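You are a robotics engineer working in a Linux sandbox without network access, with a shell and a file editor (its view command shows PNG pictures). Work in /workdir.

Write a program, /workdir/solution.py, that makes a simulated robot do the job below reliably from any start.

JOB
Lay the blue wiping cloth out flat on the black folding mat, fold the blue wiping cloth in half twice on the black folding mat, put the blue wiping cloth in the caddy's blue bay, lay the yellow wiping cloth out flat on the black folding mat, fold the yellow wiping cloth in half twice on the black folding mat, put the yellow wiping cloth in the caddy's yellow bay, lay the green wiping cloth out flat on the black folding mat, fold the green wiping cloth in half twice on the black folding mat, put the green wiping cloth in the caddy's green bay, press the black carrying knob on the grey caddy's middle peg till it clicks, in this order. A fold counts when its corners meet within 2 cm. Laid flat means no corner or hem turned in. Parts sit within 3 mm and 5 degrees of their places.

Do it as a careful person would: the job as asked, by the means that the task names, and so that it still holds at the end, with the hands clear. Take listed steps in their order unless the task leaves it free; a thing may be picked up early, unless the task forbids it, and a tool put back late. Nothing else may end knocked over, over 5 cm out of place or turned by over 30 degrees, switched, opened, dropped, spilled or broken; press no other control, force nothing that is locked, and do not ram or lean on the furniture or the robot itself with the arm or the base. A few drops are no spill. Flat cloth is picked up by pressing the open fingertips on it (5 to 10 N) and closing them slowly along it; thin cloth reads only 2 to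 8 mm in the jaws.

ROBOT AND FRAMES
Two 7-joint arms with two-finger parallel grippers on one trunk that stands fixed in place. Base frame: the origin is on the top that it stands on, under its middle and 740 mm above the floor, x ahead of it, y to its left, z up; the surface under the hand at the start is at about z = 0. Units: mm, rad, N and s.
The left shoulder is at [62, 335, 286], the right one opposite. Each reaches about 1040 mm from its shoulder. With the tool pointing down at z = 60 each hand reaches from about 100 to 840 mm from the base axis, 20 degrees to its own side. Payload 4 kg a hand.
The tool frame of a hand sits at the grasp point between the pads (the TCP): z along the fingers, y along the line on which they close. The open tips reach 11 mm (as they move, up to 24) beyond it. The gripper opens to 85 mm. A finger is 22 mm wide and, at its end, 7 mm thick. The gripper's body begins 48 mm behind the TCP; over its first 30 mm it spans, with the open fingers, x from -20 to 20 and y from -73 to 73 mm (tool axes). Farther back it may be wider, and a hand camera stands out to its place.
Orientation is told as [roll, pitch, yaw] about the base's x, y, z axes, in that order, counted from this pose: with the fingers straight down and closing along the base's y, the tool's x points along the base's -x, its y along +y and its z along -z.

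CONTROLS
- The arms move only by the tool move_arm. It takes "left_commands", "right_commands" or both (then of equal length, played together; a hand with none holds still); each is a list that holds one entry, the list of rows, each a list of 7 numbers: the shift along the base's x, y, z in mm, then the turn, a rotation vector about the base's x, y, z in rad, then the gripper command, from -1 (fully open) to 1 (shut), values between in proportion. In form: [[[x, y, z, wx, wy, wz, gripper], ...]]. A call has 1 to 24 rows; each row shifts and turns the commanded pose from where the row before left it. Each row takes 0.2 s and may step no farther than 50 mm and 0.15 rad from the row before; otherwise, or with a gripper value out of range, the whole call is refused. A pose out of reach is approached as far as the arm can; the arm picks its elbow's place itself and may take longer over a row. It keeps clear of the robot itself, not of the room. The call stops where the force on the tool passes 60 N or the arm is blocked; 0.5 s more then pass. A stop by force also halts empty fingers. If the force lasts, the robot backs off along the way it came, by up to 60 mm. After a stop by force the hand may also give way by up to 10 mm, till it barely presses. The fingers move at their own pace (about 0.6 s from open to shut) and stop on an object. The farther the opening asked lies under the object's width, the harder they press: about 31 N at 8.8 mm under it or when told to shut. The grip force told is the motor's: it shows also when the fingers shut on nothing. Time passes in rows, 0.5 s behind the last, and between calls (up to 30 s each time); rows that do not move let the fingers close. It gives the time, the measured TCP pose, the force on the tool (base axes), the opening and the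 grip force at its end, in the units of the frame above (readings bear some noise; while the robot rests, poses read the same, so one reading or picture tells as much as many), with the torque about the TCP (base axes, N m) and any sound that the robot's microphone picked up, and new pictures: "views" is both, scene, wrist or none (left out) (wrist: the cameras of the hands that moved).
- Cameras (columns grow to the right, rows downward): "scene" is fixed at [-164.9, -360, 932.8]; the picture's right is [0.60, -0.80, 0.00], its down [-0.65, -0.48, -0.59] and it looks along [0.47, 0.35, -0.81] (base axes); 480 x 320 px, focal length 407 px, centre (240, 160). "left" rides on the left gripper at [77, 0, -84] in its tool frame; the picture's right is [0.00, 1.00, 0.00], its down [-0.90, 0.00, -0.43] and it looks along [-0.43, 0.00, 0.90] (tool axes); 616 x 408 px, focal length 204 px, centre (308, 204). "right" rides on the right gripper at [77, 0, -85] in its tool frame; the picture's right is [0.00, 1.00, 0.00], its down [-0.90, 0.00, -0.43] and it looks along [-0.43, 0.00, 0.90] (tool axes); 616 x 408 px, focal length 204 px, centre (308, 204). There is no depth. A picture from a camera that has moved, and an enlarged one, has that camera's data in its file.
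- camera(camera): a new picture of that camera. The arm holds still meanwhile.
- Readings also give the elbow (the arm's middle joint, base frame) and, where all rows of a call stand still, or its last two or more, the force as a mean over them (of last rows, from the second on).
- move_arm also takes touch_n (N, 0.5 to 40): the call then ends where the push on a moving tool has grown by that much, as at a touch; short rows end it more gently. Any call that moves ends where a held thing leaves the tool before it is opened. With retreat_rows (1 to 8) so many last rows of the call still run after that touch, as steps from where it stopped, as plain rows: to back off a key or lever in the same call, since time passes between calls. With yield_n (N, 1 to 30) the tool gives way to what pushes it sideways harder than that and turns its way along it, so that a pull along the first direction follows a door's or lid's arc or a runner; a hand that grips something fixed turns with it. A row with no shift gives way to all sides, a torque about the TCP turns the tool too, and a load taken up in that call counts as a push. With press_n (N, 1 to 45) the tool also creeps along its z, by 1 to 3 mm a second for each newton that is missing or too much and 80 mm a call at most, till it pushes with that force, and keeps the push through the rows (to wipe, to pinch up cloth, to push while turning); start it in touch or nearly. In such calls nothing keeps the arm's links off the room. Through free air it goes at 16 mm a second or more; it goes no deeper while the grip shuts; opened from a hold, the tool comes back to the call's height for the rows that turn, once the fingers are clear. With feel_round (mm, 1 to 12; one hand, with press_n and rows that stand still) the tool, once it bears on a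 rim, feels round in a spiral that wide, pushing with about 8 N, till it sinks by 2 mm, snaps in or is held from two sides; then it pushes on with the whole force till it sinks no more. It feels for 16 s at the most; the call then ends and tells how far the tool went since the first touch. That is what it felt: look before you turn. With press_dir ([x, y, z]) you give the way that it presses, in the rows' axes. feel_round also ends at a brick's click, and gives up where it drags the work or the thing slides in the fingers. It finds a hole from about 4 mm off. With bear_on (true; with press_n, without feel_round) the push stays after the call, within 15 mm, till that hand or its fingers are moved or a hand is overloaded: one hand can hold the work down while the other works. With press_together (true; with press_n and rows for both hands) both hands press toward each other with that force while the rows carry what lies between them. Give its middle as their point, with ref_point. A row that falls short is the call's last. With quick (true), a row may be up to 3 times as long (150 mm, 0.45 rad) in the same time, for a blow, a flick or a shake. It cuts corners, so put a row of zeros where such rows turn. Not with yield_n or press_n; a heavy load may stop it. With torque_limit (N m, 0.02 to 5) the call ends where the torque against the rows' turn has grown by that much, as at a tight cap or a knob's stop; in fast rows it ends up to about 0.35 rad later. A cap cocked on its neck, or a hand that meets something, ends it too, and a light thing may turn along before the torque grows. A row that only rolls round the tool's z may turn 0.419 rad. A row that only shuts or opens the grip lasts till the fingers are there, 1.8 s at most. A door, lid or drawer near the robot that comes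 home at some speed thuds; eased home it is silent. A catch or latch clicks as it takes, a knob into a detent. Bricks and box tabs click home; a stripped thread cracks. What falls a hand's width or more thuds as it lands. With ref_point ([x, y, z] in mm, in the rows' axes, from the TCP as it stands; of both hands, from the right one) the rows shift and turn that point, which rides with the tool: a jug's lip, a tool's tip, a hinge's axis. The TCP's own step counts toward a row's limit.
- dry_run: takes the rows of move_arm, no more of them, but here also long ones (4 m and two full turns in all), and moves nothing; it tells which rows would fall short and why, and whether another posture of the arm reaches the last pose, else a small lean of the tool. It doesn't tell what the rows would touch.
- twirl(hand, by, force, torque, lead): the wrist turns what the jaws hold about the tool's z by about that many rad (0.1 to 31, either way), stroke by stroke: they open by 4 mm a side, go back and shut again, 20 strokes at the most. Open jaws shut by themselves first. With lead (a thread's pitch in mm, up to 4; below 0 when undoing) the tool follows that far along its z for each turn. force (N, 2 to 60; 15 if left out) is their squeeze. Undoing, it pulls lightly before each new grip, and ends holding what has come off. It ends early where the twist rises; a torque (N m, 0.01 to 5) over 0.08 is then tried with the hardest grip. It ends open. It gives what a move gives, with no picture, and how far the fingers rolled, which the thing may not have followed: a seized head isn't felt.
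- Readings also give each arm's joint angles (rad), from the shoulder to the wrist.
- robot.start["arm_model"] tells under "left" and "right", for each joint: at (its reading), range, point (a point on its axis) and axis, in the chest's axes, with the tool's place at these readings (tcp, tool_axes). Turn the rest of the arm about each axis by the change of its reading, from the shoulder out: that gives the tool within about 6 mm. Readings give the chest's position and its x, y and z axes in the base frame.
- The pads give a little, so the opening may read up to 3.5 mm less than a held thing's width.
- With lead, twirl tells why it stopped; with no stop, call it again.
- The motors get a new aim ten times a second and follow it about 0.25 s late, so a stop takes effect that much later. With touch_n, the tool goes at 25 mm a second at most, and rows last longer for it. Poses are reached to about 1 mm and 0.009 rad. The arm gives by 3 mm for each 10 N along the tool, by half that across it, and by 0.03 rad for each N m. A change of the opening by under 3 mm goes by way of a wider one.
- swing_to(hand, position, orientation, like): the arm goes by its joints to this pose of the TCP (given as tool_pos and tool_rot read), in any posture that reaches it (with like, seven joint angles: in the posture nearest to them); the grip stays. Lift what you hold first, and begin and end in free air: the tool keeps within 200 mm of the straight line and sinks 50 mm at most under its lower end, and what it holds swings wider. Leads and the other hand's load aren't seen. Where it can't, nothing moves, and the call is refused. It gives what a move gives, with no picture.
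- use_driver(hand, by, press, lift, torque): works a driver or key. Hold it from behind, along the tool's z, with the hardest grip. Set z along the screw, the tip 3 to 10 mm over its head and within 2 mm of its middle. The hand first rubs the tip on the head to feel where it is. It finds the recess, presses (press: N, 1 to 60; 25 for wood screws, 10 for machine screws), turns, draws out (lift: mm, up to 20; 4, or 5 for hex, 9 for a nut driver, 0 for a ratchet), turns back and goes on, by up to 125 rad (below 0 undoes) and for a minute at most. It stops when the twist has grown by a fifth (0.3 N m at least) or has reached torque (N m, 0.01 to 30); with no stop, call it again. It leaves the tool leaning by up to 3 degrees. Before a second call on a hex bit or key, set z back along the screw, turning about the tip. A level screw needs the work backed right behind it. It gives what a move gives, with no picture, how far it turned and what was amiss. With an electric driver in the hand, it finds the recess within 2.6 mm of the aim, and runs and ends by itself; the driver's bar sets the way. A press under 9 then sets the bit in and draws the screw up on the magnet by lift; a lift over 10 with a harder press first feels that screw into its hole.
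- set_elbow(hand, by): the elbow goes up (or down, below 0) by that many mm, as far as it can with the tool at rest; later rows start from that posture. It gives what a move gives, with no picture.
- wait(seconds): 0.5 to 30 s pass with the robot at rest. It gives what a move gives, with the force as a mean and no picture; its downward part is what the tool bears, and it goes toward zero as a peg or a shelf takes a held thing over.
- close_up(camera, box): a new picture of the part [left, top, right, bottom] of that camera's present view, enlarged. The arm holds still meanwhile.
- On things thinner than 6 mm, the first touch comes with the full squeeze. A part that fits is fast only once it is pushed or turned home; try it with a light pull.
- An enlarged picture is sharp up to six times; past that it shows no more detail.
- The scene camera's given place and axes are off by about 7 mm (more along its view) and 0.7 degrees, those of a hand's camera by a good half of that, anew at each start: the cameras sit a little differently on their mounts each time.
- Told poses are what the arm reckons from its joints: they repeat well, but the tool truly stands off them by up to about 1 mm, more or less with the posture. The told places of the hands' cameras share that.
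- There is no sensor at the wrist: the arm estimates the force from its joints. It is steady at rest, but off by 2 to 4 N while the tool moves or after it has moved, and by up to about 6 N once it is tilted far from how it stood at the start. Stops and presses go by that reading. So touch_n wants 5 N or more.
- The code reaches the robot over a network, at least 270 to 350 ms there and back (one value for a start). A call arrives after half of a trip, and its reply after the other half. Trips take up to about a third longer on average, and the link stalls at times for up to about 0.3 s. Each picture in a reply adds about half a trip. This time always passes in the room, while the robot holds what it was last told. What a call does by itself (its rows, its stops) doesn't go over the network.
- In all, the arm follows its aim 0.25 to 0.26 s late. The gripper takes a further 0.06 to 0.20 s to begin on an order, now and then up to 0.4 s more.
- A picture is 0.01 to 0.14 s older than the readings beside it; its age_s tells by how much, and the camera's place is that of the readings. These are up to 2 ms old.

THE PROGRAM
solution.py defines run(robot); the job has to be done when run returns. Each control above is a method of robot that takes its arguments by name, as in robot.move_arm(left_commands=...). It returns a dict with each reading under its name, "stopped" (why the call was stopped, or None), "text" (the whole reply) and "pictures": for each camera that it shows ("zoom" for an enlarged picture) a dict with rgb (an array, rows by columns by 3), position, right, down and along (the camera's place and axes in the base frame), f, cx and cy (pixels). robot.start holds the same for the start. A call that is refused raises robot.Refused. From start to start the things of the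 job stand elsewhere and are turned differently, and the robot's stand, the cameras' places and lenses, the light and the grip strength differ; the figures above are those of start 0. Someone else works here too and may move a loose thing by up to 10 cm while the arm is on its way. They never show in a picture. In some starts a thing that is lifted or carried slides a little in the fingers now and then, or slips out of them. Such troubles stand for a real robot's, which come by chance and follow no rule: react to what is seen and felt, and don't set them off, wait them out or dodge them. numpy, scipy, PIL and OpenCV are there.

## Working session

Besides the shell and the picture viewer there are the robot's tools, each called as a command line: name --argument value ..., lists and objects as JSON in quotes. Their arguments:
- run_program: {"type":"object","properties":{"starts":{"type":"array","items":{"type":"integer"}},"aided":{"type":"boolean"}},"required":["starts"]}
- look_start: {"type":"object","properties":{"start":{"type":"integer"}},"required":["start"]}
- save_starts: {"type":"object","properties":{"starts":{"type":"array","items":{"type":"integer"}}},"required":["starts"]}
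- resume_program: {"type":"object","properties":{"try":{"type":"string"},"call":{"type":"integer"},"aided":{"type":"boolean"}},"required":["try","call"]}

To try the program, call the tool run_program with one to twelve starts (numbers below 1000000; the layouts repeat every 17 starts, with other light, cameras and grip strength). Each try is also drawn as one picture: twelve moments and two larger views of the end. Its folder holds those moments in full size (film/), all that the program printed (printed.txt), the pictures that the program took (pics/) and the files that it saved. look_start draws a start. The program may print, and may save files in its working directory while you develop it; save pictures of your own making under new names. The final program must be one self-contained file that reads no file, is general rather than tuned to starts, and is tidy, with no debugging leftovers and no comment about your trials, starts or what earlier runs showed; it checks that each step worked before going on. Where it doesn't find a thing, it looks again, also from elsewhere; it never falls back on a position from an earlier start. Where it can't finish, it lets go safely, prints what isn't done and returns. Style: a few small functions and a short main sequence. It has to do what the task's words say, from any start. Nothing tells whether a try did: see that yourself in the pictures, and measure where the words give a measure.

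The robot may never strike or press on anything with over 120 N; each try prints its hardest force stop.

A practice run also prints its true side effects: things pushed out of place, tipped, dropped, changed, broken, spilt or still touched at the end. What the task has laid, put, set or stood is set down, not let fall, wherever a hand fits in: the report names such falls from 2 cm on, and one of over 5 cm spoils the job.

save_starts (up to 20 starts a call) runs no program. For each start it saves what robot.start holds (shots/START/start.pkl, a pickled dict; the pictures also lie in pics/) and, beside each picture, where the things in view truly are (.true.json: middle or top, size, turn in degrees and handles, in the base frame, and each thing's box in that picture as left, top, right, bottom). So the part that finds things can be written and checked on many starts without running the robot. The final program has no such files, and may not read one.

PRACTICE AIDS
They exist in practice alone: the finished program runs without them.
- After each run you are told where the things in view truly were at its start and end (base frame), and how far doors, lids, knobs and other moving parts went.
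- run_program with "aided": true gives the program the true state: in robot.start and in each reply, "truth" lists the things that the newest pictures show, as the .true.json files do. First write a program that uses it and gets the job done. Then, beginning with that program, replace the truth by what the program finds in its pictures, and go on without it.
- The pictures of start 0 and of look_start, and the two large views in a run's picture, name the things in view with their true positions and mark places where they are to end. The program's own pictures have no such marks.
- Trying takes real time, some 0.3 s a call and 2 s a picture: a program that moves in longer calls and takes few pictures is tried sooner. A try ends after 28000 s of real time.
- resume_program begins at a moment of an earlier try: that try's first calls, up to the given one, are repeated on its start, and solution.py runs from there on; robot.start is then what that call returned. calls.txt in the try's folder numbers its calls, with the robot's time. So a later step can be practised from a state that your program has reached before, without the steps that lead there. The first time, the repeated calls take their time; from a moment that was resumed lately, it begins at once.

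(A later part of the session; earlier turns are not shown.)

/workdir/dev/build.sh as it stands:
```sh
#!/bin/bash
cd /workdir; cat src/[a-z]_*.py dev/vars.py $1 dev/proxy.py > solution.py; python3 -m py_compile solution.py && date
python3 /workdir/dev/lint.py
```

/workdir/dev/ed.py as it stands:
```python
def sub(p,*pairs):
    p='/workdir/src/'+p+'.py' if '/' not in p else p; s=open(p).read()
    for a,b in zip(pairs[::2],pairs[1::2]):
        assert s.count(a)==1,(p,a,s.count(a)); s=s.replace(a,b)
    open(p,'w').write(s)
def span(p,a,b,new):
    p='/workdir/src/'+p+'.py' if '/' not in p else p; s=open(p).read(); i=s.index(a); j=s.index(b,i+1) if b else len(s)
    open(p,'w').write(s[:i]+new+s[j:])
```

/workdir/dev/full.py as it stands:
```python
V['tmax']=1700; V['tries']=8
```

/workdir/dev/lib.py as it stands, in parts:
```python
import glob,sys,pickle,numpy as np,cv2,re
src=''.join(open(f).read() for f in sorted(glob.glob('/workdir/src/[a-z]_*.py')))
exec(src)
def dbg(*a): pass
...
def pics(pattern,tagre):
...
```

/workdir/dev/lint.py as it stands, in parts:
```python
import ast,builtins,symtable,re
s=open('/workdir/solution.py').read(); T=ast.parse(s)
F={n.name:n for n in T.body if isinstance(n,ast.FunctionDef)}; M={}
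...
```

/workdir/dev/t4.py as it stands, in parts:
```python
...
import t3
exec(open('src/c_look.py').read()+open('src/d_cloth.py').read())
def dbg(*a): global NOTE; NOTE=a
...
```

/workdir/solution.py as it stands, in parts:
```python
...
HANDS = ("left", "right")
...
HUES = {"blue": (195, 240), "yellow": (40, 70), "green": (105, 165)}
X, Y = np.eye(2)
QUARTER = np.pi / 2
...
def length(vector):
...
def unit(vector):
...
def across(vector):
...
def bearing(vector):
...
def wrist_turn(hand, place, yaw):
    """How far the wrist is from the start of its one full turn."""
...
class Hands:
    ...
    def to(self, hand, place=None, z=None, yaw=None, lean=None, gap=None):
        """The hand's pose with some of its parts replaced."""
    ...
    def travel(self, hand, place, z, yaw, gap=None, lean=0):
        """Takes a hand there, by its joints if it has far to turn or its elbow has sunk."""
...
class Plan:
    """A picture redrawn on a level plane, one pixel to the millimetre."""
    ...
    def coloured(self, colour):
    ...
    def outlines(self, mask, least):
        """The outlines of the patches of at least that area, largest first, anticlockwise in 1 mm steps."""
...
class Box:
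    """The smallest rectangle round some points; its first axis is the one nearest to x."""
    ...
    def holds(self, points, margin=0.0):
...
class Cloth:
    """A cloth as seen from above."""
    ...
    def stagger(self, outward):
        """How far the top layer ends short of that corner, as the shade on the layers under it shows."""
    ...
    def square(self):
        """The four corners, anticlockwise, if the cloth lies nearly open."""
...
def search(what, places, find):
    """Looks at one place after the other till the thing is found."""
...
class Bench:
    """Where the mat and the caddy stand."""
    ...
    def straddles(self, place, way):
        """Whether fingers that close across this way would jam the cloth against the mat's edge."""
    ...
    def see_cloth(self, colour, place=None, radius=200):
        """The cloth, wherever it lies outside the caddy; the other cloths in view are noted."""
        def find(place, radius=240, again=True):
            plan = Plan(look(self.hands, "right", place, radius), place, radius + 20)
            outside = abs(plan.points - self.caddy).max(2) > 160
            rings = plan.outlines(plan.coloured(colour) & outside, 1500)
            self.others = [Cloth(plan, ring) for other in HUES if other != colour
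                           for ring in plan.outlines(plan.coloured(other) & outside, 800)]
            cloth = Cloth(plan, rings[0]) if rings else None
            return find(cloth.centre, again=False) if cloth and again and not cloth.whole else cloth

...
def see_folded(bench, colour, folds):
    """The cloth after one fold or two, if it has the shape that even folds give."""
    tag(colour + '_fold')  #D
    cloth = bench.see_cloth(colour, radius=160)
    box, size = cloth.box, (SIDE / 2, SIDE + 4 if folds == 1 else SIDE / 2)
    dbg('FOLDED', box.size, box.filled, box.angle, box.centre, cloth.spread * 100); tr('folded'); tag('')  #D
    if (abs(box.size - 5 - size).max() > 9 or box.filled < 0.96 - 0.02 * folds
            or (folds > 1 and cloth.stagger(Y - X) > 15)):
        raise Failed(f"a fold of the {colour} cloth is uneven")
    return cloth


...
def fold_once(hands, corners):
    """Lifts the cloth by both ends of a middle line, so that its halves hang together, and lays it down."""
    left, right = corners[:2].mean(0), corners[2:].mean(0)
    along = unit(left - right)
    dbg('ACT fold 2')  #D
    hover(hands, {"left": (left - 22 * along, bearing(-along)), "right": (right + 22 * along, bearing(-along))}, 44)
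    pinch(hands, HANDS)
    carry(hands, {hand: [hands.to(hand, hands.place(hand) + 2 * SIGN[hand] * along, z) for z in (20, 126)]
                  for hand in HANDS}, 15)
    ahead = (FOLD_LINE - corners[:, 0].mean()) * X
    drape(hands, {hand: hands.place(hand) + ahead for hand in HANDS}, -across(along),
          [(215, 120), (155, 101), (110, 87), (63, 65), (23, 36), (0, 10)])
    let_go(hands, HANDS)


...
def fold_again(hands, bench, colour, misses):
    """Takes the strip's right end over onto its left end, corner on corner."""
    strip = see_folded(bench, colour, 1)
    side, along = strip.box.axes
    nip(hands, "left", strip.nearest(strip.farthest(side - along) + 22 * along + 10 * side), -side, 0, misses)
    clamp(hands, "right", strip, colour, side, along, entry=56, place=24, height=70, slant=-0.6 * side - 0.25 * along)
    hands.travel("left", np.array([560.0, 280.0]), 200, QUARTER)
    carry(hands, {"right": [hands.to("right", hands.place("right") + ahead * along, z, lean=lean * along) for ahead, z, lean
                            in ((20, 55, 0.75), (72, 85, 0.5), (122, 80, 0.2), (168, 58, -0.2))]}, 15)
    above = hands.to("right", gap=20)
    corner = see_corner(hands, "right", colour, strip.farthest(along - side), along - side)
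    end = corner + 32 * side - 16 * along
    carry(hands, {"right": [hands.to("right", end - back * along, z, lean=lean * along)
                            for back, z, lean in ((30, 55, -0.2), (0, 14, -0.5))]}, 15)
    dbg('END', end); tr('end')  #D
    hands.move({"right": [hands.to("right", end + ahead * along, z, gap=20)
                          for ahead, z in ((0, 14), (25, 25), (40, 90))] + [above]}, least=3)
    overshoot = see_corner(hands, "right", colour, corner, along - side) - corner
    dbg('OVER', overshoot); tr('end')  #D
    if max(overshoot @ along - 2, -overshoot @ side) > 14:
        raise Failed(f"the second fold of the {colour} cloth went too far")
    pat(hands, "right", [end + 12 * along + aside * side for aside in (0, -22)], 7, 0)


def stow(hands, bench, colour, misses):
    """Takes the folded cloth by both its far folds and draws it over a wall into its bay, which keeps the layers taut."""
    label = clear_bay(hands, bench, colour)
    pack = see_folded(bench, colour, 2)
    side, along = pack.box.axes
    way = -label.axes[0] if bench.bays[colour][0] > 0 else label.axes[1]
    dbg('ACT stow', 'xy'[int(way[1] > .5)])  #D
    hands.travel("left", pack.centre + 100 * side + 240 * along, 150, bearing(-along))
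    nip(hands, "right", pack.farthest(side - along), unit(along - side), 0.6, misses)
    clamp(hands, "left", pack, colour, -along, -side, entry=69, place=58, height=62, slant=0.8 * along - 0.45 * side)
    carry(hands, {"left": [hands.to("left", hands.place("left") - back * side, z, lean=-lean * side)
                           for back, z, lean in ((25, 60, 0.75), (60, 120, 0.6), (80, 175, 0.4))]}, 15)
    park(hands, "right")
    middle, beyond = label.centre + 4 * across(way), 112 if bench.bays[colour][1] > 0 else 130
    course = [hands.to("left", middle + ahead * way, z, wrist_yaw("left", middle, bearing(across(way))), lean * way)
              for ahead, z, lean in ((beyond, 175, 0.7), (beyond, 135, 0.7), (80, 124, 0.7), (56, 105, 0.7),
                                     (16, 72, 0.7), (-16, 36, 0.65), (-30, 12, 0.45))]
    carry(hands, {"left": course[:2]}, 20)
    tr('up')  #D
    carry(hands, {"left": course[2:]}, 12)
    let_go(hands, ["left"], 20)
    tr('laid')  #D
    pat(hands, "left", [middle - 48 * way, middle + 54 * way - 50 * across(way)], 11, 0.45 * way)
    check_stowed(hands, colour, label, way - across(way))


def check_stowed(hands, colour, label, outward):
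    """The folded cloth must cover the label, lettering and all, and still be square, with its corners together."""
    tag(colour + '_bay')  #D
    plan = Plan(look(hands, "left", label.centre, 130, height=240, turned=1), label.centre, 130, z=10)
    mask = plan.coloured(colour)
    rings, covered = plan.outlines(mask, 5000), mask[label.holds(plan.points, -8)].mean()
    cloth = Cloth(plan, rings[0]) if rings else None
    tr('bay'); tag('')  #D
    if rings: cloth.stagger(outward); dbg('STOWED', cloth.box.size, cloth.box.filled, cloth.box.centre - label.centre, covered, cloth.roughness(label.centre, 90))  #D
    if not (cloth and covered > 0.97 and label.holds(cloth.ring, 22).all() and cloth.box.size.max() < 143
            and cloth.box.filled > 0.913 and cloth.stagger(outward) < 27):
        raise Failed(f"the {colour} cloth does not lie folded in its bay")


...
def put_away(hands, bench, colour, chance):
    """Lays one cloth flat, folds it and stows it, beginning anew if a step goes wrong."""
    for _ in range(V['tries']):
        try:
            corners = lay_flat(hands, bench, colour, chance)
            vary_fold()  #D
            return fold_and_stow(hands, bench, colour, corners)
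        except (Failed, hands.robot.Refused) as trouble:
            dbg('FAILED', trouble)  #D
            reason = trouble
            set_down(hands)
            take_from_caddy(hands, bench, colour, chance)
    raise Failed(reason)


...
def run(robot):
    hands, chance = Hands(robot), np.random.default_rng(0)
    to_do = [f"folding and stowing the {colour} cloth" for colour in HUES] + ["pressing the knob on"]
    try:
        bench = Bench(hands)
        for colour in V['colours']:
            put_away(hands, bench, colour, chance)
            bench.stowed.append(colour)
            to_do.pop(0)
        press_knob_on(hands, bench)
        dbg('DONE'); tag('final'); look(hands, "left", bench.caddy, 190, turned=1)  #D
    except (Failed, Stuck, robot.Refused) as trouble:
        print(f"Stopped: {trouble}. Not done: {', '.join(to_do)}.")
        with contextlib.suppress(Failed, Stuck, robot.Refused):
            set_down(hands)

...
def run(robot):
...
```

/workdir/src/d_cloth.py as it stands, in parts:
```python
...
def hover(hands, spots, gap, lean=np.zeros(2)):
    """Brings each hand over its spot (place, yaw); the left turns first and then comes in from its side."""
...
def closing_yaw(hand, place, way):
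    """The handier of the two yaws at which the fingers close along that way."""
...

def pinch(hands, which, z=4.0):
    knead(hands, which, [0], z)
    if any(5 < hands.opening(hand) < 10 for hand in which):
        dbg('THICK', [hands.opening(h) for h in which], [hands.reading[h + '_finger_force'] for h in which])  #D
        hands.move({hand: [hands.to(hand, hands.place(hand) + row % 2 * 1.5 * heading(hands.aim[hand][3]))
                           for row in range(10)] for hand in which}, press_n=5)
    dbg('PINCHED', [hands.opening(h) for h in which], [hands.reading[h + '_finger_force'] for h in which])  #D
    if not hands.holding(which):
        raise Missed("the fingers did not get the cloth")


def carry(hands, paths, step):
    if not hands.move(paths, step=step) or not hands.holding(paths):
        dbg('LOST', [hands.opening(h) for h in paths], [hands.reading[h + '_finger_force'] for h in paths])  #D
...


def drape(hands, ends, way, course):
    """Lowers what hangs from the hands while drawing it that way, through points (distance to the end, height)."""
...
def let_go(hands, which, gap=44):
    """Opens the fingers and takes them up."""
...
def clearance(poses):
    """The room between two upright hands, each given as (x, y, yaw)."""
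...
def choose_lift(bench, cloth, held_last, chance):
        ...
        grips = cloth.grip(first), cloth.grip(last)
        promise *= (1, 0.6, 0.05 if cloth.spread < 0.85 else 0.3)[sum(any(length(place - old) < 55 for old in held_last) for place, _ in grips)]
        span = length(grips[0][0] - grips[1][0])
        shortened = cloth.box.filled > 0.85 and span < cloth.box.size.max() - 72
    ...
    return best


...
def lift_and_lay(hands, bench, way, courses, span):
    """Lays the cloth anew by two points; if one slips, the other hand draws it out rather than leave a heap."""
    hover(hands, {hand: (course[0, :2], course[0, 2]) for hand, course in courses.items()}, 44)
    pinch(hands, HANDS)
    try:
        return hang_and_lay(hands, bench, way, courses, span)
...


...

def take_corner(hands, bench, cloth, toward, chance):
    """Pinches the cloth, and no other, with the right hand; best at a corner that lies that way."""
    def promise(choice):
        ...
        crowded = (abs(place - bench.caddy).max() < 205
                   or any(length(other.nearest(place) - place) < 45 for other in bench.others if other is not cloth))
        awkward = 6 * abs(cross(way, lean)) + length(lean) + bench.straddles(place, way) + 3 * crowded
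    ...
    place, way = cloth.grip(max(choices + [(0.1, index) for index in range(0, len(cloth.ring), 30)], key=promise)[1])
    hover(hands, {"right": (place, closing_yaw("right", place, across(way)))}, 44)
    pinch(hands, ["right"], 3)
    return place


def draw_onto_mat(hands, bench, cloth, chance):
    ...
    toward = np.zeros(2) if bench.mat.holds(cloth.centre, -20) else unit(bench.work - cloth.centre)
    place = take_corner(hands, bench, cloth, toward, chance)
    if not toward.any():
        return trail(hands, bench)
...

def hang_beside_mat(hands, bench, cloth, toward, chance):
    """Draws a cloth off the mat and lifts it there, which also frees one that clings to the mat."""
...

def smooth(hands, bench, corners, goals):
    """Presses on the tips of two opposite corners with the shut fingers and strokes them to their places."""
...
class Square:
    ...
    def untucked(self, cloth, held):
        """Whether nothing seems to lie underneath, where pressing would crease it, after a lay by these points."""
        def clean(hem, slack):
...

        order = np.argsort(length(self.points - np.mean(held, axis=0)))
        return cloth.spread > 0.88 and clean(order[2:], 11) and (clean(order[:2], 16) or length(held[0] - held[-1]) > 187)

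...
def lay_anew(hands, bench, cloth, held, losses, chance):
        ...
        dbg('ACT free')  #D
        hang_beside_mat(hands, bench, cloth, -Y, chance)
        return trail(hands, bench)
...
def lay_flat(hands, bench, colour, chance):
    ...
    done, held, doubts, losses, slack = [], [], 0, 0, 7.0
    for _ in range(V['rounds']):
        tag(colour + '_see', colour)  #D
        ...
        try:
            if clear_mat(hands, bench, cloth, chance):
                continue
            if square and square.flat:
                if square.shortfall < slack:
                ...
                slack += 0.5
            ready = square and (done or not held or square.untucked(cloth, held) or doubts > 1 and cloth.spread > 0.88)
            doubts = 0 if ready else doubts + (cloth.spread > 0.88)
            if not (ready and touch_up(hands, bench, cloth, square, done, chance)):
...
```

View /workdir/v/a.png

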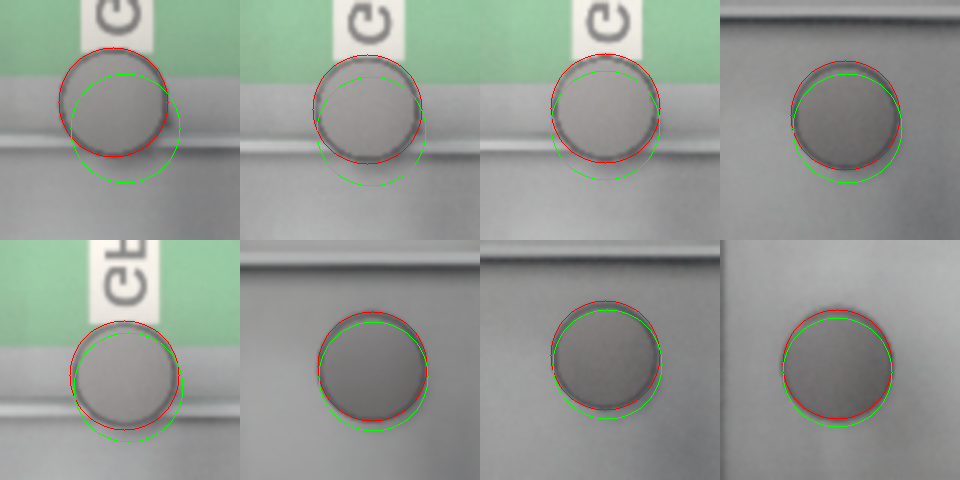

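```bash
cd /workdir && cat > /tmp/e.py <<'E'
exec(open('dev/ed.py').read())
sub('c_look','''            rings = plan.outlines(plan.coloured(colour) & outside, 1500)
            self.others = [Cloth(plan, ring) for other in HUES if other != colour
                           for ring in plan.outlines(plan.coloured(other) & outside, 800)]
            cloth = Cloth(plan, rings[0]) if rings else None
''','''            self.others = {one: Cloth(plan, ring) for one in HUES for ring in
                           plan.outlines(plan.coloured(one) & outside, 1200 if one == colour else 1700)[:1]}
            cloth = self.others.pop(colour, None)
''')
sub('d_cloth','''def take_corner(hands, bench, cloth, toward, chance):
    """Pinches the cloth, and no other, with the right hand; best at a corner that lies that way."""''',
'''def choose_corner(bench, cloth, toward, chance):
    """A spot (place, yaw) where the right hand gets the cloth and no other; best at a corner that lies that way."""''',
'for other in bench.others if other is not cloth))','for other in bench.others.values()))',
'''    hover(hands, {"right": (place, closing_yaw("right", place, across(way)))}, 44)
    pinch(hands, ["right"], 3)
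    return place
''','''    return place, closing_yaw("right", place, across(way))
''',
'''    place = take_corner(hands, bench, cloth, toward, chance)
    if not toward.any():''','''    place, yaw = choose_corner(bench, cloth, toward, chance)
    take(hands, {"right": (place, yaw)}, 3)
    if not toward.any():''',
'''    hover(hands, {hand: (course[0, :2], course[0, 2]) for hand, course in courses.items()}, 44)
    pinch(hands, HANDS)
''','''    take(hands, {hand: (course[0, :2], course[0, 2]) for hand, course in courses.items()})
''',
'def pinch(hands, which, z=4.0):','def pinch(hands, which, z):',
'''def carry(hands''','''def take(hands, spots, z=4.0):
    hover(hands, spots, 44)
    pinch(hands, list(spots), z)


def carry(hands''')
s=open('src/d_cloth.py').read()
a,b=s.index('def hang_beside_mat'),s.index('def smooth(')
s=s[:a]+'''def hang_beside_mat(hands, bench, spots):
    """Draws a cloth off the mat with the right hand and lifts it there, which frees it from what it clings to.

    The left hand, if it has a spot too, holds back the cloth that is to stay."""
    take(hands, spots, 3)
    yaw = -np.clip(wrist_turn("right", *spots["right"]), 1.2, 5)
    paths = {"left": 2 * [hands.to("left", bench.work + 100 * Y, 25)],
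             "right": [hands.to("right", bench.mat.centre - 260 * Y, z, yaw) for z in (160, 350)]}
    carry(hands, {hand: [hands.to(hand, z=50)] + paths[hand] for hand in spots}, 25 / len(spots))


def clear_mat(hands, bench, cloth, chance):
    """Takes off the mat any other cloth that has got there, and tells whether there was one."""
    strays = [colour for colour, other in bench.others.items() if bench.mat.holds(other.ring, -40).any()]
    if not strays:
        return False
    other = bench.see_cloth(strays[0], bench.others[strays[0]].centre)
    joint = min(cloth.ring, key=lambda point: length(other.ring - point).min())
    hold = joint + 45 * unit(cloth.centre - joint)
    place, yaw = choose_corner(bench, other, 2 * (unit(other.centre - hold) - Y), chance)
    spots = {"right": (place, yaw)}
    if hold[1] > max(place[1] + 60, -230) and clearance([np.r_[hold, np.pi], np.r_[place, yaw]]) > 14:
        spots["left"] = hold, np.pi
    dbg('ACT clear', len(spots), hold, place)  #D
    hang_beside_mat(hands, bench, spots)
    drape(hands, {"right": hands.place("right") - 125 * Y}, -Y, [(125, 340), (100, 200), (50, 90), (0, 14)])
    let_go(hands, spots)
    return True


'''+s[b:]
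open('src/d_cloth.py','w').write(s)
sub('d_cloth','hang_beside_mat(hands, bench, cloth, -Y, chance)','hang_beside_mat(hands, bench, {"right": choose_corner(bench, cloth, -Y, chance)})',
'''            if clear_mat(hands, bench, cloth, chance):
                continue''','''            if clear_mat(hands, bench, cloth, chance):
                done, held = [], []
                continue''',
'''        promise *= (1, 0.6, 0.05 if cloth.spread < 0.85 else 0.3)[sum(any(length(place - old) < 55 for old in held_last) for place, _ in grips)]
''','''        repeats = sum(any(length(place - old) < 55 for old in held_last) for place, _ in grips)
        promise *= (1, 0.6, 0.05 if cloth.spread < 0.85 else 0.3)[repeats]
''',
'''        order = np.argsort(length(self.points - np.mean(held, axis=0)))
        return cloth.spread > 0.88 and clean(order[2:], 11) and (clean(order[:2], 16) or length(held[0] - held[-1]) > 187)''',
'''        order, wide = np.argsort(length(self.points - np.mean(held, axis=0))), length(held[0] - held[-1]) > 187
        return cloth.spread > 0.88 and clean(order[2:], 11) and (clean(order[:2], 16) or wide)''',
'''            ready = square and (done or not held or square.untucked(cloth, held) or doubts > 1 and cloth.spread > 0.88)
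''','''            ready = square and (done or not held or square.untucked(cloth, held) or doubts > 1 and cloth.spread > 0.88)
''')
sub('e_fold','''    hover(hands, {"left": (left - 22 * along, bearing(-along)), "right": (right + 22 * along, bearing(-along))}, 44)
    pinch(hands, HANDS)
''','''    take(hands, {"left": (left - 22 * along, bearing(-along)), "right": (right + 22 * along, bearing(-along))})
''',
'abs(box.size - 5 - size).max() > 9','abs(box.size - 4 - folds - size).max() > 7 + 2 * folds','stagger(Y - X) > 15','stagger(Y - X) > 18',
'32 * side - 16 * along','32 * side - 17 * along',
'max(overshoot @ along - 2, -overshoot @ side) > 14','max(overshoot @ along - 5, -overshoot @ side) > 16',
'label.centre + 4 * across(way), 112 if bench.bays[colour][1] > 0 else 130','label.centre + 2 * across(way) - 4 * way, 116 if bench.bays[colour][1] > 0 else 130',
'cloth.box.size.max() < 143','cloth.box.size.max() < 149','stagger(outward) < 27','stagger(outward) < 29',
'"""Takes the folded cloth by both its far folds and draws it over a wall into its bay, which keeps the layers taut."""','"""Takes the folded cloth by both far folds and draws it over a wall into its bay, which keeps the layers taut."""')
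E
python3 /tmp/e.py
cat > dev/final.py <<'E'
import glob,re,subprocess
s=''.join(open(f).read() for f in sorted(glob.glob('/workdir/src/[a-z]_*.py')))
s=''.join(l for l in s.splitlines(True) if not l.rstrip().endswith('#D'))
s=s.replace("V['rounds']",'ROUNDS').replace("V['tries']",'ATTEMPTS').replace("V['colours']",'HUES')
s=s.replace('X, Y = np.eye(2)','ROUNDS = 20  # looks and corrections to get a cloth flat\nATTEMPTS = 8  # to get a cloth flat, folded and stowed\nX, Y = np.eye(2)')
assert not re.search(r"V\[|dbg|\btag\(|\btr\(|vary_",s)
open('/workdir/solution.py','w').write(s)
subprocess.run('python3 -m py_compile solution.py; python3 dev/lint.py; wc solution.py; awk "length>120{print FILENAME, FNR, length}" solution.py',shell=True,cwd='/workdir')
E
python3 dev/final.py
cat > dev/t48.py <<'E'
exec(open('dev/lib.py').read())
class B: pass
for d,n,t,p,T,r in pics('104_start74'[:3],'yellow_see'):
    if '74' not in d or n>300: continue
    b=B(); b.mat=Box(np.array([[194,-245],[526,-245],[526,55],[194,55.]])); b.work=np.array([360,-85.]); b.caddy=np.array([360,248.])
    b.straddles=lambda pl,w:Bench.straddles(b,pl,w)
    def see(colour,place=None):
        plan=Plan(p,b.work,260); outside = abs(plan.points - b.caddy).max(2) > 160
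        b.others={one: Cloth(plan, ring) for one in HUES for ring in plan.outlines(plan.coloured(one) & outside, 1200 if one == colour else 1700)[:1]}
        return b.others.pop(colour,None)
    b.see_cloth=see; c=see('yellow')
    def hang_beside_mat(h,b,spots): print(n,{k:(np.round(v[0]),round(v[1],1)) for k,v in spots.items()}); raise Failed
    try: print(n,clear_mat(None,b,c,np.random.default_rng(0)))
    except Failed: pass
E
python3 dev/t48.py
```

```text
 1221  7965 63267 solution.py
solution.py 1040 124
151 False
158 {'right': (array([ 472., -315.]), np.float64(-2.6)), 'left': (array([ 379., -107.]), 3.1)}
168 False
185 {'right': (array([ 403., -271.]), np.float64(-1.2))}
195 False
209 False
219 {'right': (array([ 333., -266.]), np.float64(-1.9))}
228 False
245 {'right': (array([ 453., -268.]), np.float64(-1.7))}
255 False
264 {'right': (array([ 398., -327.]), np.float64(-3.1)), 'left': (array([ 373., -116.]), 3.1)}
274 False
282 False
298 {'right': (array([ 440., -269.]), np.float64(-1.4)), 'left': (array([ 290., -124.]), 3.1)}
```

```bash
cd /workdir && sed -n 1040p solution.py; cat > /tmp/e.py <<'E'
exec(open('dev/ed.py').read())
sub('e_fold','''z, lean=lean * along) for ahead, z, lean
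                            in ((20, 55, 0.75), (72, 85, 0.5), (122, 80, 0.2), (168, 58, -0.2))]}, 15)
''','''z, lean=lean * along)
                            for ahead, z, lean in arch]}, 15)
''','''    hands.travel("left", np.array([560.0, 280.0]), 200, QUARTER)
''','''    hands.travel("left", np.array([560.0, 280.0]), 200, QUARTER)
    arch = (20, 55, 0.75), (72, 85, 0.5), (122, 80, 0.2), (168, 58, -0.2)
''')
E
python3 /tmp/e.py; echo "V['tmax']=2100; V['tries']=8" > dev/full.py; dev/build.sh dev/full.py; cp -r src src_bak_0915; nproc
```

```text
    carry(hands, {"right": [hands.to("right", hands.place("right") + ahead * along, z, lean=lean * along) for ahead, z, lean
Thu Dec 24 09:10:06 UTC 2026
2
```

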